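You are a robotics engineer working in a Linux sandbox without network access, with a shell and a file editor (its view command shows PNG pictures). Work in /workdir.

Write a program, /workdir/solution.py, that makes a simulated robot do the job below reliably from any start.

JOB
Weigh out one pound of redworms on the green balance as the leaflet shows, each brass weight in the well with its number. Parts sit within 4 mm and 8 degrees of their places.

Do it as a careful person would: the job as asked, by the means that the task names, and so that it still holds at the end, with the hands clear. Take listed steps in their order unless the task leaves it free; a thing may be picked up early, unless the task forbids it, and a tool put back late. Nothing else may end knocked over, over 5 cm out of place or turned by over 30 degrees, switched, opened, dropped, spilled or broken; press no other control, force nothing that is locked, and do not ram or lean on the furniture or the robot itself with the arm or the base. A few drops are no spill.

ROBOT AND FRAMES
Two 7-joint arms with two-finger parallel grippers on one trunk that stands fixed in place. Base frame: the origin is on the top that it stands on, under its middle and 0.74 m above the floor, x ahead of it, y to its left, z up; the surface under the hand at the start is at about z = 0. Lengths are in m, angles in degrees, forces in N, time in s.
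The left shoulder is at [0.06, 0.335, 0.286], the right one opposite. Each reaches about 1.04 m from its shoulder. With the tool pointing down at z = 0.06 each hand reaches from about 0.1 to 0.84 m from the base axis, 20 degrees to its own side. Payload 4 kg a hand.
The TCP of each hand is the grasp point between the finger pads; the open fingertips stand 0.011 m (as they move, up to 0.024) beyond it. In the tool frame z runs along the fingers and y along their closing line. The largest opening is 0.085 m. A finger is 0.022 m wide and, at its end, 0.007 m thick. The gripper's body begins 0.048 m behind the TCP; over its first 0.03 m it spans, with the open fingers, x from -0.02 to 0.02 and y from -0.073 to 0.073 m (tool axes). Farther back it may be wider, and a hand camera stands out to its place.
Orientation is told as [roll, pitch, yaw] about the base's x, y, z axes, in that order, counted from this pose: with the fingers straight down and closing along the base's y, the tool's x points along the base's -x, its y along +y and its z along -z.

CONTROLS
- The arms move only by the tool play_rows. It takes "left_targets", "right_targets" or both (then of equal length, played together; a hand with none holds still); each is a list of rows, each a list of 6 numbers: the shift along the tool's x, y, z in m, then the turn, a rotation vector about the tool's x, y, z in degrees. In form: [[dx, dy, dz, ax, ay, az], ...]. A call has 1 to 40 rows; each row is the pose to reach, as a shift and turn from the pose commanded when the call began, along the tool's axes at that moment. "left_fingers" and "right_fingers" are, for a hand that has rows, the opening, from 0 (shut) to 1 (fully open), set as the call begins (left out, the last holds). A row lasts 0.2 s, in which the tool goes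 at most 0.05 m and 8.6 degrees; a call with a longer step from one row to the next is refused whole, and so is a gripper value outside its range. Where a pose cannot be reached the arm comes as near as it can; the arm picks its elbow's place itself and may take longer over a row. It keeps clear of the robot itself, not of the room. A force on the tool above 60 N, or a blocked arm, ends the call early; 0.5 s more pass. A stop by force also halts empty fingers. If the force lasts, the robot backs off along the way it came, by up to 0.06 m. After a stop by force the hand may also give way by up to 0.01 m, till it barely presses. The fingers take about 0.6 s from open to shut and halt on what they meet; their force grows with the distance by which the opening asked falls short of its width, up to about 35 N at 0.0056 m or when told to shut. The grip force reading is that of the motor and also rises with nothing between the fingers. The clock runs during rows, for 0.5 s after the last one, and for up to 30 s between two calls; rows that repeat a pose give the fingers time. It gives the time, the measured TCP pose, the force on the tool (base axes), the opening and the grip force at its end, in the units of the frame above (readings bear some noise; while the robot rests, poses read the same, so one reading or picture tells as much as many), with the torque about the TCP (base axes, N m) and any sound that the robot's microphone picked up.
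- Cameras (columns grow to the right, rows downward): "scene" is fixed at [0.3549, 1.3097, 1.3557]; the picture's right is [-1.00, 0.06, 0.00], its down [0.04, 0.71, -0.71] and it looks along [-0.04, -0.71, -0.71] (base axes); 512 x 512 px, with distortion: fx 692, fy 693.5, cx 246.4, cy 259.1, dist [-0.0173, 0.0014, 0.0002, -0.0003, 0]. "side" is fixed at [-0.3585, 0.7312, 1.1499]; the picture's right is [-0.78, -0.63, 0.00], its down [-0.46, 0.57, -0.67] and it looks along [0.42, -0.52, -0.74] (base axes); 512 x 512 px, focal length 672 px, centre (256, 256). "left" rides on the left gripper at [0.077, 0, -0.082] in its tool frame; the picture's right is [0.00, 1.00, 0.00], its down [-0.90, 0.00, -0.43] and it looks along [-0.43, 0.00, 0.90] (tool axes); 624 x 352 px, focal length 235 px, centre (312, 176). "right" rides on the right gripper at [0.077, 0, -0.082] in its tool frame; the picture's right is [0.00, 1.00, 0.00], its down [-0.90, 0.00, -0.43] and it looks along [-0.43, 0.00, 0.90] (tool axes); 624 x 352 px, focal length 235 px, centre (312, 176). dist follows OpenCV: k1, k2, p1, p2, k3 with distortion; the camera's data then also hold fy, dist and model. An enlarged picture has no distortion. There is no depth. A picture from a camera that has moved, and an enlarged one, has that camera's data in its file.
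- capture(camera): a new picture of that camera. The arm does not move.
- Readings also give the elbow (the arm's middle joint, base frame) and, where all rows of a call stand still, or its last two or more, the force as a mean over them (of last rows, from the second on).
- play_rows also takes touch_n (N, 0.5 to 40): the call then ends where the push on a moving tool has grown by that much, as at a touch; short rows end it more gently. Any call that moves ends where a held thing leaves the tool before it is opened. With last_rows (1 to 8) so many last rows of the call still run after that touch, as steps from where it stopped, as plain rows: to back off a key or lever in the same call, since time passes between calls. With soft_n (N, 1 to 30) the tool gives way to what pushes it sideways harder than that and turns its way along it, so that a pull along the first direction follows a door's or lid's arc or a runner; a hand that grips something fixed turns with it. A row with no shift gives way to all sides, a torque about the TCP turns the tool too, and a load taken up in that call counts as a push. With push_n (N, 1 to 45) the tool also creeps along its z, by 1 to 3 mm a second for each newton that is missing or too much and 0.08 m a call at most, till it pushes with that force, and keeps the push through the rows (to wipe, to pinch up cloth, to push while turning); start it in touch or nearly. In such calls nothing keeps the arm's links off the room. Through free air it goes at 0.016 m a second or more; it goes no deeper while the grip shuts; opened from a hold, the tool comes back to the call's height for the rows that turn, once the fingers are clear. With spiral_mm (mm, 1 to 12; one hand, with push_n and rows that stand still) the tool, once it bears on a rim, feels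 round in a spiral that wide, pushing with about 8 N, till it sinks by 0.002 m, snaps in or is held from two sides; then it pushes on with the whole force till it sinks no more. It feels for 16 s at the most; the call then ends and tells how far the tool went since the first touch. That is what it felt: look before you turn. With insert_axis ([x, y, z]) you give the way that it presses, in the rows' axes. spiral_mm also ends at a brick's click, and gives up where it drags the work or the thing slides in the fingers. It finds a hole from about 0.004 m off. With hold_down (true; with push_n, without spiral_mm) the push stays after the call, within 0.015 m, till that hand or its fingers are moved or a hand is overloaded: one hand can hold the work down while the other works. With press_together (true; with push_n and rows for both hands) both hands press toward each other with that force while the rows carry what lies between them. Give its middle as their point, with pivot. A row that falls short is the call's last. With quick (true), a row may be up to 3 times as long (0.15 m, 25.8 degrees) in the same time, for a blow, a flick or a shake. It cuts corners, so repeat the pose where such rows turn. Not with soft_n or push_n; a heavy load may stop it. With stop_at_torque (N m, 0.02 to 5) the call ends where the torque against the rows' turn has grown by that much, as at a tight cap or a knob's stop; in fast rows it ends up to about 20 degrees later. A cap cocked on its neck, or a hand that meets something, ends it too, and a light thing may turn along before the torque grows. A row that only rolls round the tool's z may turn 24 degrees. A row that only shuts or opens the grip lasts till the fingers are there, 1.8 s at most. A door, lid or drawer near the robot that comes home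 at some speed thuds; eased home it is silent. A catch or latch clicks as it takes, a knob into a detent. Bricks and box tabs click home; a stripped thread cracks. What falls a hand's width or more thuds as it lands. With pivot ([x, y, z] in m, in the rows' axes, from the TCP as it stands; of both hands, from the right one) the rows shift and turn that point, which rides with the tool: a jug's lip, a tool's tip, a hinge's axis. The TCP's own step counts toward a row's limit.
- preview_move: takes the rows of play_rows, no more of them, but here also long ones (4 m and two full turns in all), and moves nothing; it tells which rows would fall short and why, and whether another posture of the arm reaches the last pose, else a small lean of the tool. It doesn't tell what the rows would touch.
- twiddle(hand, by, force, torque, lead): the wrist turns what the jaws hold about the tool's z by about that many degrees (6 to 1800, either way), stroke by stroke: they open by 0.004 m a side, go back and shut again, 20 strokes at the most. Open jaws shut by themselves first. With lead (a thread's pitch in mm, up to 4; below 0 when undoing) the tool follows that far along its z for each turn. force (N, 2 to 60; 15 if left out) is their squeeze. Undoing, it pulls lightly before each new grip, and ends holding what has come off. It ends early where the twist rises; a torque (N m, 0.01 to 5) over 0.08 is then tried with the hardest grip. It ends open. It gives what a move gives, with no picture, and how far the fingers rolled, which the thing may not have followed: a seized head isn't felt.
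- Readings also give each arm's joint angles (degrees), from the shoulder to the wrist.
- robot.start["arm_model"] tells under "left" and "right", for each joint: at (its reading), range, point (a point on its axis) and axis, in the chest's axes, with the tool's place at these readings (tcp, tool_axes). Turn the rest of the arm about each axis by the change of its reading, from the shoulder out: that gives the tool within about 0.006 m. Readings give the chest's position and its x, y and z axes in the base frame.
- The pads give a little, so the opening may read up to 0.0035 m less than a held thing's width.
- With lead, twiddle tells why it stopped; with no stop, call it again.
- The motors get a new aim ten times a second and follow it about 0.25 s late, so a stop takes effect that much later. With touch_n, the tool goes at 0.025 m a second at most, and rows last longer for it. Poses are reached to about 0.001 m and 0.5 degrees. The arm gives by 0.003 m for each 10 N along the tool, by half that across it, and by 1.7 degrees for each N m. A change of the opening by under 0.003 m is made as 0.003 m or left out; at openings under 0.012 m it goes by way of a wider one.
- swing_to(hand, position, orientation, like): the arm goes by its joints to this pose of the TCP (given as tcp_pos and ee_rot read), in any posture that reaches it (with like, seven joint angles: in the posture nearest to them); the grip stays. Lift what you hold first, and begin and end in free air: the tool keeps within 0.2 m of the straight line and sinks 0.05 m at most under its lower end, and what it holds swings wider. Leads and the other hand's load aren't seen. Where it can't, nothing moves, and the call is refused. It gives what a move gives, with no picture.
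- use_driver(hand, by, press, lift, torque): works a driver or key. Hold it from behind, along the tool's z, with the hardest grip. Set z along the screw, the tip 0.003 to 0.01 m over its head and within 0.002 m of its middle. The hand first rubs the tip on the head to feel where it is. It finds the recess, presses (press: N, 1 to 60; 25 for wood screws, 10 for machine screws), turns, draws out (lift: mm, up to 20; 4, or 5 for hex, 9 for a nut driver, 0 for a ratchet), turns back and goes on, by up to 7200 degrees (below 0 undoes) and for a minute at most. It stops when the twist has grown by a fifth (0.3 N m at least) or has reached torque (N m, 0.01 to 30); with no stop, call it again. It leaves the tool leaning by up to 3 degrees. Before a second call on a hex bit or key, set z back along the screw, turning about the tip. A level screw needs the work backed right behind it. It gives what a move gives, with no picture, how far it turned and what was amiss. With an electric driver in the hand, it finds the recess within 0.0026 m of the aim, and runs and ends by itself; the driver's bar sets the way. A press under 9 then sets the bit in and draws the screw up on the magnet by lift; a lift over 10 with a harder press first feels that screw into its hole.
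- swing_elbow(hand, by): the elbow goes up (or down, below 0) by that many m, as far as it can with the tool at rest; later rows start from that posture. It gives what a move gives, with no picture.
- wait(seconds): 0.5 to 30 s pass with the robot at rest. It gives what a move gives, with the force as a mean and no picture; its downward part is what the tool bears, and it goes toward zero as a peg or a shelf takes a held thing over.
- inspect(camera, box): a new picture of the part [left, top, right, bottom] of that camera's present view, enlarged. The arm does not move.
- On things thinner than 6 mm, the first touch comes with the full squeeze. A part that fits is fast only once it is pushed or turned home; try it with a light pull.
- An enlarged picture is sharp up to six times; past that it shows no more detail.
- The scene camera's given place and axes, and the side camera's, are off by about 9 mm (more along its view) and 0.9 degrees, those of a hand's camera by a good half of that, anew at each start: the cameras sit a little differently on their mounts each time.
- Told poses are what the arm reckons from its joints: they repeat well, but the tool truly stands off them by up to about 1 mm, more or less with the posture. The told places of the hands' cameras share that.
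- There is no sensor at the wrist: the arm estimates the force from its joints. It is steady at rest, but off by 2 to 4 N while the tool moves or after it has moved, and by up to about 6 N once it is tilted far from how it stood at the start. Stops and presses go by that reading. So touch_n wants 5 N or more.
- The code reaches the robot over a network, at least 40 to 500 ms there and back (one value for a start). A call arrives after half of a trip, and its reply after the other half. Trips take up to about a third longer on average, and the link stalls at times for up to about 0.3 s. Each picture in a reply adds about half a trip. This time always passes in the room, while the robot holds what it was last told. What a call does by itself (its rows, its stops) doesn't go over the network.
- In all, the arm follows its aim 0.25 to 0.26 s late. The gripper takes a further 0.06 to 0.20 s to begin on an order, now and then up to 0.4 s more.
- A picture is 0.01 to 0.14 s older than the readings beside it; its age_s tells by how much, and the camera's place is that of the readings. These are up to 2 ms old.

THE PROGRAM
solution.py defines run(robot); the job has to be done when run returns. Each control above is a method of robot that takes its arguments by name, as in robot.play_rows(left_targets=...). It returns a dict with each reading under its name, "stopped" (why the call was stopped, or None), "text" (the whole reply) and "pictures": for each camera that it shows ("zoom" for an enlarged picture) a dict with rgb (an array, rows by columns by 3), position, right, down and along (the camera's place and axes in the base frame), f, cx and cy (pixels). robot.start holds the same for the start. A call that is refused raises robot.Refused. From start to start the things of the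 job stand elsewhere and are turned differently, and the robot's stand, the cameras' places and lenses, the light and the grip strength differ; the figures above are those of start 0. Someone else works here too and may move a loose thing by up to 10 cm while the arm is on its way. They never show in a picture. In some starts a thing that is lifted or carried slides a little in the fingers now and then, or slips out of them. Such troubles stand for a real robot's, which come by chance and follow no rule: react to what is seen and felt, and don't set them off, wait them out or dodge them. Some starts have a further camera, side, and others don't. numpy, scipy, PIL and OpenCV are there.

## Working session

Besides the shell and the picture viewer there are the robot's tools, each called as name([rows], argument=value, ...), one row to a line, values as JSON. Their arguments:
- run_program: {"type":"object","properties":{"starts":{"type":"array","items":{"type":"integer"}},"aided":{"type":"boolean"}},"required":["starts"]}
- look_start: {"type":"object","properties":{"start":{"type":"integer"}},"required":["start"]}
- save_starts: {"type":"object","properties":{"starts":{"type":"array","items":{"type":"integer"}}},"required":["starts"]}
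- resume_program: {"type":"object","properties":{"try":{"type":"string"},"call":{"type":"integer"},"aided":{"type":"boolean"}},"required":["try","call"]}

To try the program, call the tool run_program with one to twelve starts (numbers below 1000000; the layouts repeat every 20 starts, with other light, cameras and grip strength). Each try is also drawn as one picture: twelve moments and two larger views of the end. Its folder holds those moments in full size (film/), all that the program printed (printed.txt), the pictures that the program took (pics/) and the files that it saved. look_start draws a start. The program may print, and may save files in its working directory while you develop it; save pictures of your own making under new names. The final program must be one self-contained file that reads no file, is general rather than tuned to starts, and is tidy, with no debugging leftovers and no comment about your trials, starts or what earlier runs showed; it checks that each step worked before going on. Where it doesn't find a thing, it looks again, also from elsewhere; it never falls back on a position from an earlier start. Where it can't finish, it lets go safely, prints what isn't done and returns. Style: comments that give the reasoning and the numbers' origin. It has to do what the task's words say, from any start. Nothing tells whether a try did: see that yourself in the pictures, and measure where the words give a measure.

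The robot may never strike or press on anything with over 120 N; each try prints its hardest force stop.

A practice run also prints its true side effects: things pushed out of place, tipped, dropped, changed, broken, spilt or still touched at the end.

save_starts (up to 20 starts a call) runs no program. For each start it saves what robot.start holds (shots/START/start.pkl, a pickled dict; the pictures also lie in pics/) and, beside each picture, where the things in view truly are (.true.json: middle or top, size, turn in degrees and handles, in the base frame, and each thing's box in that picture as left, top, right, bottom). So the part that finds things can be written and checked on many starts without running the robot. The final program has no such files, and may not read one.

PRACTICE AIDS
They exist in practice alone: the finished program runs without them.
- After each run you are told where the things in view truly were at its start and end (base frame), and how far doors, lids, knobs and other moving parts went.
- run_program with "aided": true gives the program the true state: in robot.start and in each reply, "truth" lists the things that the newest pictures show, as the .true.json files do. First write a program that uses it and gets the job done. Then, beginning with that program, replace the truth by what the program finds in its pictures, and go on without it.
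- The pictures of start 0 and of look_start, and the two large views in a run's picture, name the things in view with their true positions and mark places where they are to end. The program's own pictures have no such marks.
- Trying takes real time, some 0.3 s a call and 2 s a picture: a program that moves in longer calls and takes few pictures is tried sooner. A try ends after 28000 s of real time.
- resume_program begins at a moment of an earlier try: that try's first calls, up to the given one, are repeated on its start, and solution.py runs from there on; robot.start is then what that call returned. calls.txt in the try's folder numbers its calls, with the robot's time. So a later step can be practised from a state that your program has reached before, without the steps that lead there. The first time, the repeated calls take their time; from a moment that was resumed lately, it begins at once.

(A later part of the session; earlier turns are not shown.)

```bash
cd /workdir; cp solution.py /tmp/from114_build.py; cp /tmp/solution_v15.py solution.py; ls -lt runs | head -4; ls -la runs/$(ls -t runs | head -1) | head -20; cat runs/$(ls -t runs | head -1)/diag.txt 2>/dev/null | cut -c1-220 | head -60; free -m; ps aux --sort=-%cpu | head -5 | cut -c1-160; df -h /workdir | tail -1
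```

```text
total 420
drwxr-xr-x 4 agent agent 4096 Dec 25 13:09 019_start114
drwxr-xr-x 3 agent agent 4096 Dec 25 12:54 018_start114
drwxr-xr-x 4 agent agent 4096 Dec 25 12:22 016_start130
total 43612
drwxr-xr-x   4 agent agent     4096 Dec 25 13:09 .
drwxr-xr-x 107 agent agent     4096 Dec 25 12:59 ..
drwxr-xr-x   2 agent agent    12288 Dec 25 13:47 .link
-rw-r--r--   1 agent agent    25173 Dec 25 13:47 diag.txt
-rw-r--r--   1 agent agent    14905 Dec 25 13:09 fits.pkl
drwxr-xr-x   2 agent agent     4096 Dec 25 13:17 pics
-rw-r--r--   1 agent agent     1900 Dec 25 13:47 printed.txt
-rw-r--r--   1 agent agent 44449063 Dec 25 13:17 rec.pkl
-rw-r--r--   1 agent agent   127933 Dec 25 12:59 solution.py
[ 13  775.8s] identify 0.76 2 oz weig at(119.5,327.8,9.7) tilt 100.3 yaw -179.7 views [11, 13]
[ 14  800.3s] PLAN (10s) None
[ 14  800.3s] SETBACK nothing that is due can be found and taken ['2 oz weight'] @ ['make_room']
[ 25  846.4s] identify 0.77 2 oz weig at(119.9,328.2,9.7) tilt 99.7 yaw -179.7 views [23, 25]
[ 25  846.4s] PLAN (3s) left 2 oz weig at(119.9,328.2,10.2) tilt 99.7 yaw 1.2 cost 5.52 hold lean 45 z 35 w 16 open 30 final False goal(420.0,194.0,0.0)
[ 28  864.6s] refit ok  0.80 2 oz weig at(120.7,327.8,10.3) tilt 99.2 yaw -0.5 moved(0.8,-0.4,0.1) 0.6deg views [28]
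[ 29  867.3s]    rows left 5 {'left_fingers': 0.351} tcp (199.7,329.8,65.7) F [0.2, 1.0, 1.3] w 0.0295 g 0.0
[ 30  870.7s]    rows left 7 {'touch_n': 7} tcp (143.3,327.8,26.1) F [0.8, 1.3, 1.1] w 0.0295 g 0.1
[ 31  872.5s]    rows left 5 {'left_fingers': 0.0} tcp (143.4,327.8,26.2) F [0.9, 1.1, 1.4] w 0.0155 g 31.9
[ 32  873.6s]    rows left 11 {} tcp (143.6,327.8,36.4) F [0.2, 0.4, -0.6] w 0.0155 g 32.7
[ 32  873.6s] SETBACK the 2 oz weight could not be lifted ['2 oz weight'] @ ['carry_out', 'take']
[ 33  874.4s]    rows left 13 {} tcp (143.5,327.7,36.3) F [0.4, 0.0, -0.6] w 0.0155 g 31.6
[ 34  878.1s]    rows left 7 {} tcp (183.8,328.2,66.3) F [-0.3, 1.0, -1.1] w 0.0155 g 32.1
[ 36  880.1s] REFUSED swing_to it found no way there; nothing moved
[ 37  885.2s] STOPPED play_rows stopped in row 22 (left hand): the held thing left the tool; the commanded pose is now the measured one
[ 37  885.2s]    rows left 28 {} tcp (364.7,234.4,137.8) F [-0.1, 1.3, -0.6] w 0.0 g 25.7
[ 38  887.5s]    rows left 5 {'left_fingers': 1.0} tcp (364.7,234.8,138.2) F [-0.4, 1.1, -0.9] w 0.0853 g 0.0
[ 48  917.1s] identify 0.83 2 oz weig at(332.6,229.6,13.2) tilt 76.6 yaw 82.9 views [46, 48]
[ 48  917.1s] PLAN (13s) left 2 oz weig at(332.6,229.6,13.7) tilt 76.6 yaw -87.5 cost 5.91 hold lean 45 z 33 w 16 open 30 final False goal(440.0,454.0,9.0)
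[ 51  938.4s] refit ok  0.84 2 oz weig at(332.6,229.9,14.6) tilt 75.7 yaw -86.8 moved(0.0,0.3,0.8) 1.0deg views [51]
[ 52  941.0s]    rows left 5 {'left_fingers': 0.351} tcp (330.2,279.8,96.3) F [1.4, -0.3, -0.4] w 0.0295 g 0.1
[ 53  944.4s]    rows left 7 {'touch_n': 7} tcp (333.1,243.0,36.2) F [1.4, 1.4, 0.2] w 0.0295 g 0.1
[ 54  946.4s]    rows left 5 {'left_fingers': 0.0} tcp (333.2,243.2,36.3) F [1.8, 1.4, 0.4] w 0.0155 g 31.7
[ 55  949.2s]    rows left 11 {} tcp (331.8,279.5,111.5) F [0.8, 0.0, -1.8] w 0.0155 g 32.0
[ 56  949.2s] gauge 0.79 2 oz weig at(331.5,265.5,89.5) tilt 74.0 yaw -86.7 slid (-0.2,0.1,0.1) [-0.   1.8  0. ] lag (0.5,1.0,0.2) 
[ 59  960.2s] STOPPED swing_to stopped (left hand): the held thing left the tool; the commanded pose is now the measured one
[ 59  960.2s] SETBACK the 2 oz weight slipped out of the fingers ['2 oz weight'] @ ['carry_out', 'put', 'go', 'swing', 'read']
[ 60  962.9s]    rows left 7 {} tcp (415.4,315.1,223.6) F [1.7, 0.0, -1.8] w 0.0 g 26.0
[ 61  965.1s]    rows left 5 {'left_fingers': 1.0} tcp (415.5,315.0,223.4) F [1.7, 0.1, -1.9] w 0.0853 g 0.1
[ 72 1005.3s] identify 0.81 2 oz weig at(335.8,336.8,23.6) tilt 0.2 yaw -0.0 views [70, 72]
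[ 72 1005.3s] PLAN (0s) left 2 oz weig at(335.9,336.8,23.7) tilt 0.0 yaw -0.0 cost 0.76 hold lean 0 z 42 w 16 open 30 final True goal(450.2,67.3,89.1)
[ 74 1009.4s] refit ok  0.75 2 oz weig at(336.0,336.7,23.9) tilt 1.2 yaw 0.7 moved(0.1,-0.1,0.2) 1.4deg views [74]
[ 75 1013.4s]    rows left 5 {'left_fingers': 0.351} tcp (335.9,337.2,120.8) F [1.0, 0.2, -0.4] w 0.0301 g 0.2
[ 76 1016.8s]    rows left 7 {'touch_n': 7} tcp (335.8,336.1,50.9) F [0.5, 0.6, -0.4] w 0.0295 g 0.0
[ 77 1018.9s]    rows left 5 {'left_fingers': 0.0} tcp (336.0,336.2,51.2) F [0.5, 0.7, -1.1] w 0.0155 g 31.8
[ 78 1021.7s]    rows left 11 {} tcp (336.1,335.1,136.6) F [0.6, 0.8, -1.6] w 0.0155 g 31.4
[ 79 1021.7s] gauge 0.79 2 oz weig at(335.6,335.2,109.6) tilt 0.3 yaw 0.8 slid (0.2,0.3,0.1) [ 0.2 -1.   0.1] lag (0.6,0.3,0.5) 
[ 82 1026.5s] gauge 0.78 2 oz weig at(447.8,66.4,184.6) tilt 0.4 yaw -30.4 slid (-1.9,-0.0,-1.0) [-0.3  0.1 -1.2] lag (0.8,0.4,-0.2) 
[ 83 1026.5s] refit ok  0.90 black wei at(426.7,30.4,104.4) tilt 0.2 yaw -166.2 moved(0.1,1.6,0.1) 0.4deg views [83]
[ 84 1032.7s]    rows left 6 {'touch_n': 7} tcp (451.5,69.5,143.9) F [0.1, 0.4, 0.1] w 0.0155 g 32.0
[ 85 1032.7s] gauge 0.80 2 oz weig at(449.4,69.0,118.3) tilt 0.4 yaw -31.5 slid (0.2,-0.1,-0.1) [-0.   0.6  0.1] lag (1.4,0.8,0.0) 
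[ 86 1032.7s] refit ok  0.92 black wei at(426.3,30.0,104.6) tilt 0.2 yaw -166.3 moved(-0.4,-0.4,0.2) 0.1deg views [86]
[ 87 1035.6s]    rows left 6 {'touch_n': 10} tcp (452.3,69.8,129.9) F [1.3, -0.6, -0.1] w 0.0155 g 32.0
[ 88 1035.6s] gauge 0.84 2 oz weig at(450.5,69.4,103.9) tilt 4.6 yaw -31.2 slid (0.3,0.0,0.2) [-0.6  4.6  0. ] lag (0.7,1.0,0.5) 
[ 89 1039.5s]    rows left 5 {'left_fingers': 0.269} tcp (452.2,69.8,129.9) F [1.3, -0.6, -0.4] w 0.0223 g 0.1
[ 90 1042.0s]    rows left 9 {} tcp (452.3,69.0,199.8) F [0.9, 0.7, -1.6] w 0.0223 g 0.0
[ 91 1044.3s]    rows left 5 {'left_fingers': 1.0} tcp (452.3,69.1,199.6) F [0.7, 0.7, -1.8] w 0.0853 g 0.2
[ 92 1044.3s] refit ok  0.92 black wei at(426.6,30.3,104.4) tilt 0.2 yaw -166.3 moved(0.3,0.3,-0.3) 0.1deg views [92]
[ 93 1044.3s] refit ok  0.78 2 oz weig at(450.1,69.1,103.6) tilt 0.1 yaw -31.2 moved(0.1,0.1,-0.5) 0.1deg views [93]
[ 96 1058.5s] PLAN (7s) right cup of re at(410.3,-144.3,42.6) tilt 0.0 yaw 0.0 cost 0.70 hold lean 0 z 58 w 55 open 69 final True goal(299.6,-32.1,96.0)
[ 98 1068.1s] refit ok  0.92 cup of re at(411.1,-146.0,43.2) tilt 0.3 yaw 0.2 moved(0.9,-1.6,0.6) 0.3deg views [98]
[ 99 1070.8s]    rows right 5 {'right_fingers': 0.812} tcp (410.3,-144.5,137.0) F [-0.7, -0.3, -0.5] w 0.0691 g 0.0
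[100 1074.2s]    rows right 7 {'touch_n': 7} tcp (410.1,-146.3,68.5) F [-2.2, -0.9, -0.1] w 0.0691 g 0.1
[101 1076.2s]    rows right 5 {'right_fingers': 0.0} tcp (410.0,-146.4,68.7) F [-2.1, -0.5, -0.4] w 0.0549 g 32.0
[102 1079.0s]    rows right 11 {} tcp (409.5,-146.8,153.5) F [1.2, -0.5, -3.4] w 0.0549 g 31.5
[103 1079.0s] rss MB 121
[103 1079.0s] gauge 0.77 cup of re at(410.7,-146.8,128.2) tilt 0.1 yaw 0.4 slid (-0.3,-0.4,0.9) [ 0.  -0.4  0. ] lag (0.2,-1.2,-0.1) 
[106 1088.3s] gauge 0.66 cup of re at(301.5,-31.6,209.5) tilt 0.3 yaw 103.6 slid (-1.8,-0.0,-0.2) [-0.2  0.2  0. ] lag (0.2,-0.3,-0.1) 
[107 1088.3s] refit ok  0.96 white cup at(261.8,-10.2,110.9) tilt 0.1 yaw 103.5 moved(1.0,-1.5,-0.1) 0.5deg views [107]
[108 1094.3s]    rows right 6 {'touch_n': 7} tcp (298.0,-33.5,168.7) F [-0.8, -0.9, -1.5] w 0.0542 g 30.5
               total        used        free      shared  buff/cache   available
Mem:            3984         329        3668          13         222        3655
Swap:              0           0           0
USER       PID %CPU %MEM    VSZ   RSS TTY      STAT START   TIME COMMAND
agent    24950 50.0  0.1   7112  4240 ?        R    13:49   0:00 ps aux --sort=-%cpu
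agent    24931  7.1  0.0   5852  2944 ?        S    13:49   0:00 bash /dev/fd/3
root        51  0.8  0.0      0     0 ?        S    Dec24  10:13 [kswapd0]
/dev/vda        252G   13G   69G  16% /
```

```bash
cd /workdir; cmp solution.py /tmp/solution_v15.py && echo same; tail -n 40 runs/019_start114/diag.txt | cut -c1-220; echo ------; tail -n 30 runs/019_start114/printed.txt | cut -c1-220; ls -la runs/019_start114 | head -30
```

```text
same
[190 1294.3s] PLAN (38s) right cup of re at(258.4,-209.9,35.1) tilt 86.7 yaw -17.8 cost 4.58 hold lean 15 z 65 w 55 open 69 final True goal(223.6,14.0,96.0)
[190 1294.3s] SETBACK no free way for the right arm [] @ ['carry_out', 'take', 'approach', 'go', 'route', 'detour']
[190 1294.3s] PLAN (35s) right cup of re at(258.4,-209.9,35.1) tilt 86.7 yaw -17.8 cost 4.58 hold lean 15 z 65 w 55 open 69 final True goal(223.6,14.0,96.0)
[190 1294.3s] SETBACK no free way for the right arm [] @ ['carry_out', 'take', 'approach', 'go', 'route', 'detour']
[190 1294.3s] PLAN (37s) right cup of re at(258.4,-209.9,35.1) tilt 86.7 yaw -17.8 cost 4.58 hold lean 15 z 65 w 55 open 69 final True goal(223.6,14.0,96.0)
[190 1294.3s] SETBACK no free way for the right arm [] @ ['carry_out', 'take', 'approach', 'go', 'route', 'detour']
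[190 1294.3s] PLAN (35s) right cup of re at(258.4,-209.9,35.1) tilt 86.7 yaw -17.8 cost 4.58 hold lean 15 z 65 w 55 open 69 final True goal(223.6,14.0,96.0)
[190 1294.3s] SETBACK no free way for the right arm [] @ ['carry_out', 'take', 'approach', 'go', 'route', 'detour']
[190 1294.3s] PLAN (37s) right cup of re at(258.4,-209.9,35.1) tilt 86.7 yaw -17.8 cost 4.58 hold lean 15 z 65 w 55 open 69 final True goal(223.6,14.0,96.0)
[190 1294.3s] SETBACK no free way for the right arm [] @ ['carry_out', 'take', 'approach', 'go', 'route', 'detour']
[190 1294.3s] PLAN (36s) right cup of re at(258.4,-209.9,35.1) tilt 86.7 yaw -17.8 cost 4.58 hold lean 15 z 65 w 55 open 69 final True goal(223.6,14.0,96.0)
[190 1294.3s] SETBACK no free way for the right arm [] @ ['carry_out', 'take', 'approach', 'go', 'route', 'detour']
[190 1294.3s] PLAN (34s) right cup of re at(258.4,-209.9,35.1) tilt 86.7 yaw -17.8 cost 4.58 hold lean 15 z 65 w 55 open 69 final True goal(223.6,14.0,96.0)
[190 1294.3s] SETBACK no free way for the right arm [] @ ['carry_out', 'take', 'approach', 'go', 'route', 'detour']
[190 1294.3s] PLAN (33s) right cup of re at(258.4,-209.9,35.1) tilt 86.7 yaw -17.8 cost 4.58 hold lean 15 z 65 w 55 open 69 final True goal(223.6,14.0,96.0)
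[190 1294.3s] SETBACK no free way for the right arm [] @ ['carry_out', 'take', 'approach', 'go', 'route', 'detour']
[190 1294.3s] PLAN (34s) right cup of re at(258.4,-209.9,35.1) tilt 86.7 yaw -17.8 cost 4.58 hold lean 15 z 65 w 55 open 69 final True goal(223.6,14.0,96.0)
[190 1294.3s] SETBACK no free way for the right arm [] @ ['carry_out', 'take', 'approach', 'go', 'route', 'detour']
[190 1294.3s] PLAN (35s) right cup of re at(258.4,-209.9,35.1) tilt 86.7 yaw -17.8 cost 4.58 hold lean 15 z 65 w 55 open 69 final True goal(223.6,14.0,96.0)
[190 1294.3s] SETBACK no free way for the right arm [] @ ['carry_out', 'take', 'approach', 'go', 'route', 'detour']
[190 1294.3s] PLAN (36s) right cup of re at(258.4,-209.9,35.1) tilt 86.7 yaw -17.8 cost 4.58 hold lean 15 z 65 w 55 open 69 final True goal(223.6,14.0,96.0)
[190 1294.3s] SETBACK no free way for the right arm [] @ ['carry_out', 'take', 'approach', 'go', 'route', 'detour']
[190 1294.3s] PLAN (38s) right cup of re at(258.4,-209.9,35.1) tilt 86.7 yaw -17.8 cost 4.58 hold lean 15 z 65 w 55 open 69 final True goal(223.6,14.0,96.0)
[190 1294.3s] SETBACK no free way for the right arm [] @ ['carry_out', 'take', 'approach', 'go', 'route', 'detour']
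[190 1294.3s] PLAN (36s) right cup of re at(258.4,-209.9,35.1) tilt 86.7 yaw -17.8 cost 4.58 hold lean 15 z 65 w 55 open 69 final True goal(223.6,14.0,96.0)
[190 1294.3s] SETBACK no free way for the right arm [] @ ['carry_out', 'take', 'approach', 'go', 'route', 'detour']
[190 1294.3s] PLAN (33s) right cup of re at(258.4,-209.9,35.1) tilt 86.7 yaw -17.8 cost 4.58 hold lean 15 z 65 w 55 open 69 final True goal(223.6,14.0,96.0)
[190 1294.3s] SETBACK no free way for the right arm [] @ ['carry_out', 'take', 'approach', 'go', 'route', 'detour']
[190 1294.3s] PLAN (35s) right cup of re at(258.4,-209.9,35.1) tilt 86.7 yaw -17.8 cost 4.58 hold lean 15 z 65 w 55 open 69 final True goal(223.6,14.0,96.0)
[190 1294.3s] SETBACK no free way for the right arm [] @ ['carry_out', 'take', 'approach', 'go', 'route', 'detour']
[190 1294.3s] PLAN (37s) right cup of re at(258.4,-209.9,35.1) tilt 86.7 yaw -17.8 cost 4.58 hold lean 15 z 65 w 55 open 69 final True goal(223.6,14.0,96.0)
[190 1294.3s] SETBACK no free way for the right arm [] @ ['carry_out', 'take', 'approach', 'go', 'route', 'detour']
[190 1294.3s] PLAN (37s) right cup of re at(258.4,-209.9,35.1) tilt 86.7 yaw -17.8 cost 4.58 hold lean 15 z 65 w 55 open 69 final True goal(223.6,14.0,96.0)
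[190 1294.3s] SETBACK no free way for the right arm [] @ ['carry_out', 'take', 'approach', 'go', 'route', 'detour']
[190 1294.3s] PLAN (36s) right cup of re at(258.4,-209.9,35.1) tilt 86.7 yaw -17.8 cost 4.58 hold lean 15 z 65 w 55 open 69 final True goal(223.6,14.0,96.0)
[190 1294.3s] SETBACK no free way for the right arm [] @ ['carry_out', 'take', 'approach', 'go', 'route', 'detour']
[190 1294.3s] PLAN (36s) right cup of re at(258.4,-209.9,35.1) tilt 86.7 yaw -17.8 cost 4.58 hold lean 15 z 65 w 55 open 69 final True goal(223.6,14.0,96.0)
[190 1294.3s] SETBACK no free way for the right arm [] @ ['carry_out', 'take', 'approach', 'go', 'route', 'detour']
[190 1294.3s] PLAN (35s) right cup of re at(258.4,-209.9,35.1) tilt 86.7 yaw -17.8 cost 4.58 hold lean 15 z 65 w 55 open 69 final True goal(223.6,14.0,96.0)
[190 1294.3s] SETBACK no free way for the right arm [] @ ['carry_out', 'take', 'approach', 'go', 'route', 'detour']
------
Setback: no free way for the right arm.
Setback: no free way for the right arm.
Setback: no free way for the right arm.
Setback: no free way for the right arm.
Setback: no free way for the right arm.
Setback: no free way for the right arm.
Setback: no free way for the right arm.
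Setback: no free way for the right arm.
Setback: no free way for the right arm.
Setback: no free way for the right arm.
Setback: no free way for the right arm.
Setback: no free way for the right arm.
Setback: no free way for the right arm.
Setback: no free way for the right arm.
Setback: no free way for the right arm.
Setback: no free way for the right arm.
Setback: no free way for the right arm.
Setback: no free way for the right arm.
Setback: no free way for the right arm.
Setback: no free way for the right arm.
Setback: no free way for the right arm.
Setback: no free way for the right arm.
Setback: no free way for the right arm.
Setback: no free way for the right arm.
Setback: no free way for the right arm.
Setback: no free way for the right arm.
Setback: no free way for the right arm.
Setback: no free way for the right arm.
Setback: no free way for the right arm.
done False
total 43612
drwxr-xr-x   4 agent agent     4096 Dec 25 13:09 .
drwxr-xr-x 107 agent agent     4096 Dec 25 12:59 ..
drwxr-xr-x   2 agent agent    12288 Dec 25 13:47 .link
-rw-r--r--   1 agent agent    25173 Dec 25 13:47 diag.txt
-rw-r--r--   1 agent agent    14905 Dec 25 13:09 fits.pkl
drwxr-xr-x   2 agent agent     4096 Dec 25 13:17 pics
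-rw-r--r--   1 agent agent     1900 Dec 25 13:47 printed.txt
-rw-r--r--   1 agent agent 44449063 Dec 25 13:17 rec.pkl
-rw-r--r--   1 agent agent   127933 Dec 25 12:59 solution.py
```

```bash
cd /workdir; ls src dev; wc -l solution.py; cat build.sh; ./build.sh >/dev/null 2>&1; cp solution.py /tmp/solution_v16.py; cp /tmp/solution_v15.py solution.py; diff /tmp/solution_v15.py /tmp/solution_v16.py
```

```text
dev:
brass.pkl
cal.pkl
cal13.pkl
census.py
collect.py
cups.pkl
cupset.py
data.py
drops.py
ed.py
evalround.py
fake.py
fit0.py
fit1.py
fit2.py
from114.py
gap.py
k0.py
m2.py
mkresume.py
mont.py
ortho.py
pics.py
probe.py
red.pkl
replay.py
resume.py
rounds.py
show.py
start114.py
state.py
stress.py
tomo.py
tomo2.py
upto.py
vis.py
weights.pkl
wrap.py

src:
00_head.py
10_geometry.py
20_shapes.py
30_camera.py
40_kinematics.py
45_room.py
50_arm.py
55_look.py
60_fit.py
65_search.py
70_scene.py
75_plan.py
80_handle.py
90_job.py
2213 solution.py
#!/bin/bash
# build.sh [extra dev files]: concatenates src into solution.py
cd /workdir; cat src/[0-9]*.py "$@" > solution.py
713a714
>         self.column_margin = self.SELF_MARGIN
741c742
<         solids += [(solid, self.SELF_MARGIN) for solid in self.columns if columns]
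---
>         solids += [(solid, self.column_margin) for solid in self.columns if columns]
2165a2167,2169
>     # It may lie against an arm's foot. The robot stops a hand short of that by itself, so it is safe to aim
>     # 3 mm nearer from now on; a pinch that ends that much short still has half of a knob.
>     scene.room.column_margin = Room.SELF_MARGIN - 0.003
```

```bash
cd /workdir; grep -n "" runs/019_start114/diag.txt | cut -c1-240 | sed -n '1,130p' | grep -v "no free way" | awk '!seen[substr($0, index($0,"]"))]++' | head -110; grep -c "no free way" runs/019_start114/diag.txt
```

```text
1:[ 13  775.8s] identify 0.76 2 oz weig at(119.5,327.8,9.7) tilt 100.3 yaw -179.7 views [11, 13]
2:[ 14  800.3s] PLAN (10s) None
3:[ 14  800.3s] SETBACK nothing that is due can be found and taken ['2 oz weight'] @ ['make_room']
4:[ 25  846.4s] identify 0.77 2 oz weig at(119.9,328.2,9.7) tilt 99.7 yaw -179.7 views [23, 25]
5:[ 25  846.4s] PLAN (3s) left 2 oz weig at(119.9,328.2,10.2) tilt 99.7 yaw 1.2 cost 5.52 hold lean 45 z 35 w 16 open 30 final False goal(420.0,194.0,0.0)
6:[ 28  864.6s] refit ok  0.80 2 oz weig at(120.7,327.8,10.3) tilt 99.2 yaw -0.5 moved(0.8,-0.4,0.1) 0.6deg views [28]
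7:[ 29  867.3s]    rows left 5 {'left_fingers': 0.351} tcp (199.7,329.8,65.7) F [0.2, 1.0, 1.3] w 0.0295 g 0.0
8:[ 30  870.7s]    rows left 7 {'touch_n': 7} tcp (143.3,327.8,26.1) F [0.8, 1.3, 1.1] w 0.0295 g 0.1
9:[ 31  872.5s]    rows left 5 {'left_fingers': 0.0} tcp (143.4,327.8,26.2) F [0.9, 1.1, 1.4] w 0.0155 g 31.9
10:[ 32  873.6s]    rows left 11 {} tcp (143.6,327.8,36.4) F [0.2, 0.4, -0.6] w 0.0155 g 32.7
11:[ 32  873.6s] SETBACK the 2 oz weight could not be lifted ['2 oz weight'] @ ['carry_out', 'take']
12:[ 33  874.4s]    rows left 13 {} tcp (143.5,327.7,36.3) F [0.4, 0.0, -0.6] w 0.0155 g 31.6
13:[ 34  878.1s]    rows left 7 {} tcp (183.8,328.2,66.3) F [-0.3, 1.0, -1.1] w 0.0155 g 32.1
14:[ 36  880.1s] REFUSED swing_to it found no way there; nothing moved
15:[ 37  885.2s] STOPPED play_rows stopped in row 22 (left hand): the held thing left the tool; the commanded pose is now the measured one
16:[ 37  885.2s]    rows left 28 {} tcp (364.7,234.4,137.8) F [-0.1, 1.3, -0.6] w 0.0 g 25.7
17:[ 38  887.5s]    rows left 5 {'left_fingers': 1.0} tcp (364.7,234.8,138.2) F [-0.4, 1.1, -0.9] w 0.0853 g 0.0
18:[ 48  917.1s] identify 0.83 2 oz weig at(332.6,229.6,13.2) tilt 76.6 yaw 82.9 views [46, 48]
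19:[ 48  917.1s] PLAN (13s) left 2 oz weig at(332.6,229.6,13.7) tilt 76.6 yaw -87.5 cost 5.91 hold lean 45 z 33 w 16 open 30 final False goal(440.0,454.0,9.0)
20:[ 51  938.4s] refit ok  0.84 2 oz weig at(332.6,229.9,14.6) tilt 75.7 yaw -86.8 moved(0.0,0.3,0.8) 1.0deg views [51]
21:[ 52  941.0s]    rows left 5 {'left_fingers': 0.351} tcp (330.2,279.8,96.3) F [1.4, -0.3, -0.4] w 0.0295 g 0.1
22:[ 53  944.4s]    rows left 7 {'touch_n': 7} tcp (333.1,243.0,36.2) F [1.4, 1.4, 0.2] w 0.0295 g 0.1
23:[ 54  946.4s]    rows left 5 {'left_fingers': 0.0} tcp (333.2,243.2,36.3) F [1.8, 1.4, 0.4] w 0.0155 g 31.7
24:[ 55  949.2s]    rows left 11 {} tcp (331.8,279.5,111.5) F [0.8, 0.0, -1.8] w 0.0155 g 32.0
25:[ 56  949.2s] gauge 0.79 2 oz weig at(331.5,265.5,89.5) tilt 74.0 yaw -86.7 slid (-0.2,0.1,0.1) [-0.   1.8  0. ] lag (0.5,1.0,0.2) 
26:[ 59  960.2s] STOPPED swing_to stopped (left hand): the held thing left the tool; the commanded pose is now the measured one
27:[ 59  960.2s] SETBACK the 2 oz weight slipped out of the fingers ['2 oz weight'] @ ['carry_out', 'put', 'go', 'swing', 'read']
28:[ 60  962.9s]    rows left 7 {} tcp (415.4,315.1,223.6) F [1.7, 0.0, -1.8] w 0.0 g 26.0
29:[ 61  965.1s]    rows left 5 {'left_fingers': 1.0} tcp (415.5,315.0,223.4) F [1.7, 0.1, -1.9] w 0.0853 g 0.1
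30:[ 72 1005.3s] identify 0.81 2 oz weig at(335.8,336.8,23.6) tilt 0.2 yaw -0.0 views [70, 72]
31:[ 72 1005.3s] PLAN (0s) left 2 oz weig at(335.9,336.8,23.7) tilt 0.0 yaw -0.0 cost 0.76 hold lean 0 z 42 w 16 open 30 final True goal(450.2,67.3,89.1)
32:[ 74 1009.4s] refit ok  0.75 2 oz weig at(336.0,336.7,23.9) tilt 1.2 yaw 0.7 moved(0.1,-0.1,0.2) 1.4deg views [74]
33:[ 75 1013.4s]    rows left 5 {'left_fingers': 0.351} tcp (335.9,337.2,120.8) F [1.0, 0.2, -0.4] w 0.0301 g 0.2
34:[ 76 1016.8s]    rows left 7 {'touch_n': 7} tcp (335.8,336.1,50.9) F [0.5, 0.6, -0.4] w 0.0295 g 0.0
35:[ 77 1018.9s]    rows left 5 {'left_fingers': 0.0} tcp (336.0,336.2,51.2) F [0.5, 0.7, -1.1] w 0.0155 g 31.8
36:[ 78 1021.7s]    rows left 11 {} tcp (336.1,335.1,136.6) F [0.6, 0.8, -1.6] w 0.0155 g 31.4
37:[ 79 1021.7s] gauge 0.79 2 oz weig at(335.6,335.2,109.6) tilt 0.3 yaw 0.8 slid (0.2,0.3,0.1) [ 0.2 -1.   0.1] lag (0.6,0.3,0.5) 
38:[ 82 1026.5s] gauge 0.78 2 oz weig at(447.8,66.4,184.6) tilt 0.4 yaw -30.4 slid (-1.9,-0.0,-1.0) [-0.3  0.1 -1.2] lag (0.8,0.4,-0.2) 
39:[ 83 1026.5s] refit ok  0.90 black wei at(426.7,30.4,104.4) tilt 0.2 yaw -166.2 moved(0.1,1.6,0.1) 0.4deg views [83]
40:[ 84 1032.7s]    rows left 6 {'touch_n': 7} tcp (451.5,69.5,143.9) F [0.1, 0.4, 0.1] w 0.0155 g 32.0
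41:[ 85 1032.7s] gauge 0.80 2 oz weig at(449.4,69.0,118.3) tilt 0.4 yaw -31.5 slid (0.2,-0.1,-0.1) [-0.   0.6  0.1] lag (1.4,0.8,0.0) 
42:[ 86 1032.7s] refit ok  0.92 black wei at(426.3,30.0,104.6) tilt 0.2 yaw -166.3 moved(-0.4,-0.4,0.2) 0.1deg views [86]
43:[ 87 1035.6s]    rows left 6 {'touch_n': 10} tcp (452.3,69.8,129.9) F [1.3, -0.6, -0.1] w 0.0155 g 32.0
44:[ 88 1035.6s] gauge 0.84 2 oz weig at(450.5,69.4,103.9) tilt 4.6 yaw -31.2 slid (0.3,0.0,0.2) [-0.6  4.6  0. ] lag (0.7,1.0,0.5) 
45:[ 89 1039.5s]    rows left 5 {'left_fingers': 0.269} tcp (452.2,69.8,129.9) F [1.3, -0.6, -0.4] w 0.0223 g 0.1
46:[ 90 1042.0s]    rows left 9 {} tcp (452.3,69.0,199.8) F [0.9, 0.7, -1.6] w 0.0223 g 0.0
47:[ 91 1044.3s]    rows left 5 {'left_fingers': 1.0} tcp (452.3,69.1,199.6) F [0.7, 0.7, -1.8] w 0.0853 g 0.2
48:[ 92 1044.3s] refit ok  0.92 black wei at(426.6,30.3,104.4) tilt 0.2 yaw -166.3 moved(0.3,0.3,-0.3) 0.1deg views [92]
49:[ 93 1044.3s] refit ok  0.78 2 oz weig at(450.1,69.1,103.6) tilt 0.1 yaw -31.2 moved(0.1,0.1,-0.5) 0.1deg views [93]
50:[ 96 1058.5s] PLAN (7s) right cup of re at(410.3,-144.3,42.6) tilt 0.0 yaw 0.0 cost 0.70 hold lean 0 z 58 w 55 open 69 final True goal(299.6,-32.1,96.0)
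51:[ 98 1068.1s] refit ok  0.92 cup of re at(411.1,-146.0,43.2) tilt 0.3 yaw 0.2 moved(0.9,-1.6,0.6) 0.3deg views [98]
52:[ 99 1070.8s]    rows right 5 {'right_fingers': 0.812} tcp (410.3,-144.5,137.0) F [-0.7, -0.3, -0.5] w 0.0691 g 0.0
53:[100 1074.2s]    rows right 7 {'touch_n': 7} tcp (410.1,-146.3,68.5) F [-2.2, -0.9, -0.1] w 0.0691 g 0.1
54:[101 1076.2s]    rows right 5 {'right_fingers': 0.0} tcp (410.0,-146.4,68.7) F [-2.1, -0.5, -0.4] w 0.0549 g 32.0
55:[102 1079.0s]    rows right 11 {} tcp (409.5,-146.8,153.5) F [1.2, -0.5, -3.4] w 0.0549 g 31.5
56:[103 1079.0s] rss MB 121
57:[103 1079.0s] gauge 0.77 cup of re at(410.7,-146.8,128.2) tilt 0.1 yaw 0.4 slid (-0.3,-0.4,0.9) [ 0.  -0.4  0. ] lag (0.2,-1.2,-0.1) 
58:[106 1088.3s] gauge 0.66 cup of re at(301.5,-31.6,209.5) tilt 0.3 yaw 103.6 slid (-1.8,-0.0,-0.2) [-0.2  0.2  0. ] lag (0.2,-0.3,-0.1) 
59:[107 1088.3s] refit ok  0.96 white cup at(261.8,-10.2,110.9) tilt 0.1 yaw 103.5 moved(1.0,-1.5,-0.1) 0.5deg views [107]
60:[108 1094.3s]    rows right 6 {'touch_n': 7} tcp (298.0,-33.5,168.7) F [-0.8, -0.9, -1.5] w 0.0542 g 30.5
61:[109 1094.3s] gauge 0.75 cup of re at(299.1,-33.7,149.2) tilt 1.3 yaw 103.4 slid (0.7,0.1,-5.4) [-0.3 -1.1  0.3] lag (-0.3,0.1,-0.0) 
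62:[110 1094.3s] refit ok  0.93 white cup at(261.7,-10.3,111.0) tilt 0.1 yaw 103.5 moved(-0.1,-0.1,0.1) 0.0deg views [110]
63:[111 1100.3s]    rows right 10 {'touch_n': 10} tcp (300.2,-33.1,145.7) F [-1.5, -2.5, 3.9] w 0.0542 g 30.4
64:[112 1100.3s] gauge 0.81 cup of re at(300.7,-33.0,126.0) tilt 0.1 yaw 103.3 slid (0.3,-0.1,-0.2) [0.2 0.2 0.1] lag (0.4,-0.6,2.1) 
65:[113 1102.1s]    rows right 4 {} tcp (300.3,-33.9,148.9) F [-0.4, -0.1, -2.4] w 0.0542 g 30.6
66:[114 1103.9s]    rows right 5 {'right_fingers': 0.729} tcp (300.3,-32.9,149.2) F [-0.7, -1.4, -1.6] w 0.0623 g 0.0
67:[115 1106.4s]    rows right 9 {} tcp (301.1,-33.2,219.0) F [-1.3, 0.7, -2.2] w 0.0623 g 0.1
68:[116 1108.2s]    rows right 5 {'right_fingers': 1.0} tcp (301.0,-33.2,219.0) F [-1.4, 0.8, -2.3] w 0.0853 g 0.1
69:[117 1108.2s] refit ok  0.95 white cup at(261.9,-10.4,110.9) tilt 0.2 yaw 103.5 moved(0.1,-0.1,-0.1) 0.0deg views [117]
70:[118 1108.2s] refit ok  0.86 cup of re at(300.2,-33.7,129.1) tilt 0.5 yaw 103.6 moved(-0.2,0.0,-0.4) 0.5deg views [118]
71:[118 1108.2s] PLAN (1s) right cup of re at(114.4,-97.3,33.6) tilt 0.0 yaw -0.0 cost 0.87 hold lean 15 z 59 w 55 open 69 final True goal(285.5,28.3,96.0)
72:[121 1119.9s] refit ok  0.79 cup of re at(115.5,-97.6,33.6) tilt 0.2 yaw -0.0 moved(1.0,-0.4,0.0) 0.2deg views [121]
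73:[122 1122.4s]    rows right 5 {'right_fingers': 0.812} tcp (118.5,-79.5,126.5) F [0.1, -0.3, -1.6] w 0.0691 g 0.0
74:[123 1125.8s]    rows right 7 {'touch_n': 7} tcp (113.8,-97.6,58.5) F [0.8, 0.4, -0.4] w 0.0691 g 0.0
75:[124 1128.0s]    rows right 5 {'right_fingers': 0.0} tcp (114.6,-97.7,59.4) F [0.1, 0.4, -1.0] w 0.0552 g 31.5
76:[125 1130.9s]    rows right 11 {} tcp (118.8,-80.3,141.1) F [0.0, -1.5, -3.6] w 0.0552 g 31.8
77:[126 1130.9s] gauge 0.77 cup of re at(120.0,-81.1,115.4) tilt 0.3 yaw -0.3 slid (-0.6,-0.2,0.4) [-0.2  0.2  0.4] lag (-0.1,-1.1,-0.7) 
78:[130 1138.5s] gauge 0.75 cup of re at(286.5,27.2,208.7) tilt 0.2 yaw -1.1 slid (-0.4,-0.2,0.3) [ 0.1  0.  -0.1] lag (0.2,-1.2,-0.9) 
79:[131 1138.5s] refit ok  0.91 white cup at(261.8,-9.8,110.9) tilt 0.1 yaw 103.5 moved(-0.1,0.5,0.0) 0.0deg views [131]
80:[132 1144.2s]    rows right 6 {'touch_n': 7} tcp (284.8,30.1,169.4) F [-1.5, 1.6, -0.6] w 0.0552 g 32.3
81:[134 1144.2s] gauge 0.75 cup of re at(285.9,28.7,143.4) tilt 0.1 yaw -1.8 slid (-0.1,0.0,0.0) [-0.1  0.1  0.2] lag (-0.1,-1.4,-0.6) 
82:[135 1144.2s] refit ok  0.91 white cup at(261.9,-9.9,110.9) tilt 0.1 yaw 103.6 moved(0.1,-0.1,-0.1) 0.1deg views [135]
83:[136 1154.9s]    rows right 8 {'touch_n': 10} tcp (285.3,30.1,150.4) F [-1.6, 0.5, 2.9] w 0.0552 g 31.8
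84:[137 1154.9s] gauge 0.78 cup of re at(285.7,28.2,124.1) tilt 0.2 yaw -2.1 slid (-0.5,-0.2,0.6) [0.2 0.1 0.2] lag (0.2,-1.7,0.6) 
85:[138 1159.0s]    rows right 4 {} tcp (285.4,31.0,156.4) F [0.0, 0.3, -3.2] w 0.0552 g 31.6
86:[139 1160.8s]    rows right 5 {'right_fingers': 0.732} tcp (285.4,30.9,156.1) F [0.2, 0.3, -1.9] w 0.0629 g 0.0
87:[140 1163.2s]    rows right 9 {} tcp (290.3,48.6,223.4) F [0.3, 0.3, -2.5] w 0.0629 g 0.1
88:[141 1165.2s]    rows right 5 {'right_fingers': 1.0} tcp (290.3,48.5,223.3) F [0.3, 0.4, -2.4] w 0.0853 g 0.0
89:[142 1165.2s] refit ok  0.90 white cup at(261.9,-9.8,110.9) tilt 0.1 yaw 103.5 moved(0.0,0.1,0.1) 0.1deg views [142]
90:[143 1165.2s] refit ok  0.81 cup of re at(286.9,30.0,128.6) tilt 0.9 yaw -1.7 moved(1.0,1.2,-0.9) 0.9deg views [143]
91:[143 1165.2s] PLAN (1s) right cup of re at(229.3,-370.1,42.6) tilt 0.0 yaw 0.0 cost 1.23 hold lean 15 z 59 w 55 open 69 final True goal(238.3,-48.4,96.0)
92:[147 1177.3s] refit ok  0.89 cup of re at(229.7,-372.1,42.9) tilt 0.2 yaw -1.2 moved(0.4,-2.0,0.3) 1.3deg views [147]
93:[148 1180.0s]    rows right 5 {'right_fingers': 0.812} tcp (246.4,-374.9,135.2) F [-1.6, 0.8, -1.6] w 0.0691 g 0.0
94:[149 1183.4s]    rows right 7 {'touch_n': 7} tcp (229.1,-370.1,68.8) F [-1.3, -0.4, -1.7] w 0.0691 g 0.0
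95:[150 1185.4s]    rows right 5 {'right_fingers': 0.0} tcp (229.0,-370.0,69.0) F [-1.4, -0.4, -1.7] w 0.0552 g 32.0
96:[151 1188.2s]    rows right 11 {} tcp (246.1,-374.9,151.3) F [-0.9, 0.1, -3.4] w 0.0552 g 31.3
97:[152 1188.2s] gauge 0.78 cup of re at(246.2,-375.5,125.2) tilt 0.1 yaw -1.5 slid (-0.9,-0.3,1.1) [-0.  -0.   0.3] lag (-1.0,-0.9,0.2) 
98:[154 1194.4s] STOPPED swing_to stopped (right hand): the held thing left the tool; the commanded pose is now the measured one
99:[154 1194.4s] SETBACK the cup of redworms slipped out of the fingers ['cup of redworms'] @ ['carry_out', 'put', 'go', 'swing', 'read']
100:[155 1198.6s]    rows right 13 {} tcp (236.4,-281.0,257.4) F [0.0, -0.2, -2.7] w 0.0 g 26.0
101:[156 1200.8s]    rows right 5 {'right_fingers': 1.0} tcp (236.2,-280.5,257.4) F [0.1, -0.6, -2.6] w 0.0849 g 0.0
102:[167 1234.6s] identify 0.82 cup of re at(258.4,-209.8,33.1) tilt 86.7 yaw 163.3 views [165, 167]
103:[167 1234.6s] PLAN (19s) right cup of re at(193.5,-226.8,42.6) tilt 0.0 yaw 0.0 cost 1.25 hold lean 15 z 59 w 55 open 69 final True goal(238.3,-48.4,96.0)
104:[169 1257.8s] refit ok  0.88 cup of re at(193.8,-228.1,42.1) tilt 0.4 yaw 0.3 moved(0.3,-1.3,-0.5) 0.5deg views [169]
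105:[170 1260.3s]    rows right 5 {'right_fingers': 0.812} tcp (202.5,-211.1,135.4) F [-0.9, 1.8, -1.6] w 0.0688 g 0.1
106:[171 1263.7s]    rows right 7 {'touch_n': 7} tcp (191.7,-227.9,68.0) F [0.2, 0.9, 0.5] w 0.0688 g 0.1
107:[172 1265.7s]    rows right 5 {'right_fingers': 0.0} tcp (191.6,-227.8,68.4) F [0.3, 0.1, 2.6] w 0.0549 g 31.9
108:[173 1268.6s]    rows right 11 {} tcp (201.6,-211.9,150.7) F [0.5, 1.0, -4.4] w 0.0549 g 31.2
109:[174 1268.6s] gauge 0.79 cup of re at(202.2,-212.9,124.6) tilt 0.4 yaw 0.3 slid (-0.5,-0.2,0.6) [-0.1  0.5  0.1] lag (-0.2,-1.3,-0.1) 
110:[178 1276.4s] gauge 0.80 cup of re at(240.0,-49.8,208.6) tilt 0.2 yaw -31.6 slid (-0.0,0.2,0.3) [-0.2  0.   0.1] lag (-0.9,-1.7,-0.4) 
42
```

```bash
cd /workdir; cat src/90_job.py
```

```text
# ----------------------------------------------------------------------------
# The job
# ----------------------------------------------------------------------------
def recover(scene, setback):
    """Frees the hands, drops what is in doubt from the record, and finds it again."""
    print(f"Setback: {setback}.")
    doubted = list(setback.doubted)
    for arm in scene.arms:
        try:
            doubted += let_go(scene, arm)
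        except Setback as another:
            doubted += another.doubted
            if not arm.held:
                arm.open()
    for thing in doubted:
        scene.forget(thing)
    return list(dict.fromkeys(doubted))


def check(scene):
    """Looks at each tray from two sides and measures all that should sit on it. Tells whether the pans are level."""
    plate, holder = trays = [scene.occupant(place) for place in STEPS[0] + STEPS[1]]
    for tray in trays:
        views = scene.close_views(tray, (30, 30), 0.04)
        verify(scene, tray, tray.place, views)
        for well in PLACES:
            if well.carrier is tray.shape:
                verify(scene, scene.occupant(well), well, views)
    return abs(plate.pose[2, 3] - holder.pose[2, 3]) < 0.004  # a beam on its stop sets them 6 mm apart


def set_aside(scene, thing):
    """Takes a thing to a free spot. Tells whether there was a way."""
    for arm in scene.nearest_arms(thing):
        arm.other.park()
        plan = plan_move(scene, arm, thing, None)
        if plan:
            carry_out(scene, plan)
            return True
    return False


def push_out(scene, thing):
    """Pushes a weight or cup into the open. Tells whether there was a way."""
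    for arm in scene.nearest_arms(thing):
        arm.other.park()
        plan = plan_push(scene, arm, thing)
        if plan:
            push(scene, plan)
            return True
    return False


def make_room(scene, places):
    """For when nothing that is due can be taken: clears what is on it or beside it, else pushes it into the open."""
    due = [thing for thing in scene.things if not thing.place and any(place.shape is thing.shape for place in places)]
    for thing in due:
        beside = [other for other in scene.things if other.shape.round and not other.place and other not in due
                  and np.linalg.norm(other.middle - thing.middle) < thing.shape.radius + 0.1]  # a hand's breadth
        if any(set_aside(scene, other) for other in scene.riders(thing) + beside):
            return
    for thing in due:
        if thing.shape.round and push_out(scene, thing):
            raise Setback(f"the {thing.shape.name} had to be pushed, and may have rolled on", thing)
    # It may lie against an arm's foot. The robot stops a hand short of that by itself, so it is safe to aim
    # 3 mm nearer from now on; a pinch that ends that much short still has half of a knob.
    scene.room.column_margin = Room.SELF_MARGIN - 0.003
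    raise Setback("nothing that is due can be found and taken", *due)


def work(scene):
    """Fills the places step by step. Tells whether all are filled and the beam is level."""
    last_seen, searched, stalls = [], False, 0
    for _ in range(50):  # ten parts, and ample moves for stops on the way and for setbacks
        try:
            if not searched:
                scene.search(last_seen, (2 * stalls, 2 * stalls + 1))
                searched = True
            steps = [[place for place in step if not scene.occupant(place)] for step in STEPS]
            places = next(filter(None, steps), None)
            if not places:
                return check(scene)
            plan = choose(scene, places) if scene.all(BALANCE) else None
            if plan:
                carry_out(scene, plan)
            elif stalls < 8:  # enough to empty a tray and then try something else
                stalls += 1
                make_room(scene, places)
            else:
                break
        except Setback as setback:
            last_seen, searched = recover(scene, setback), False
    return False


def run(robot):
    scene, done = Scene(robot), False
    for _ in range(3):
        try:
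            scene.first_look()
        except Setback as setback:
            recover(scene, setback)
        else:
            done = work(scene)
            break
    for arm in scene.arms:
        try:
            arm.park()
        except Setback as setback:
            print(f"Setback: {setback}.")
    if done:
        print("One pound of redworms is weighed out.")
    else:
        undone = [f"placing the {place.shape.name}" for place in PLACES if not scene.occupant(place)]
        print(f"Not done: {', '.join(undone + ['seeing the beam level'])}.")
```

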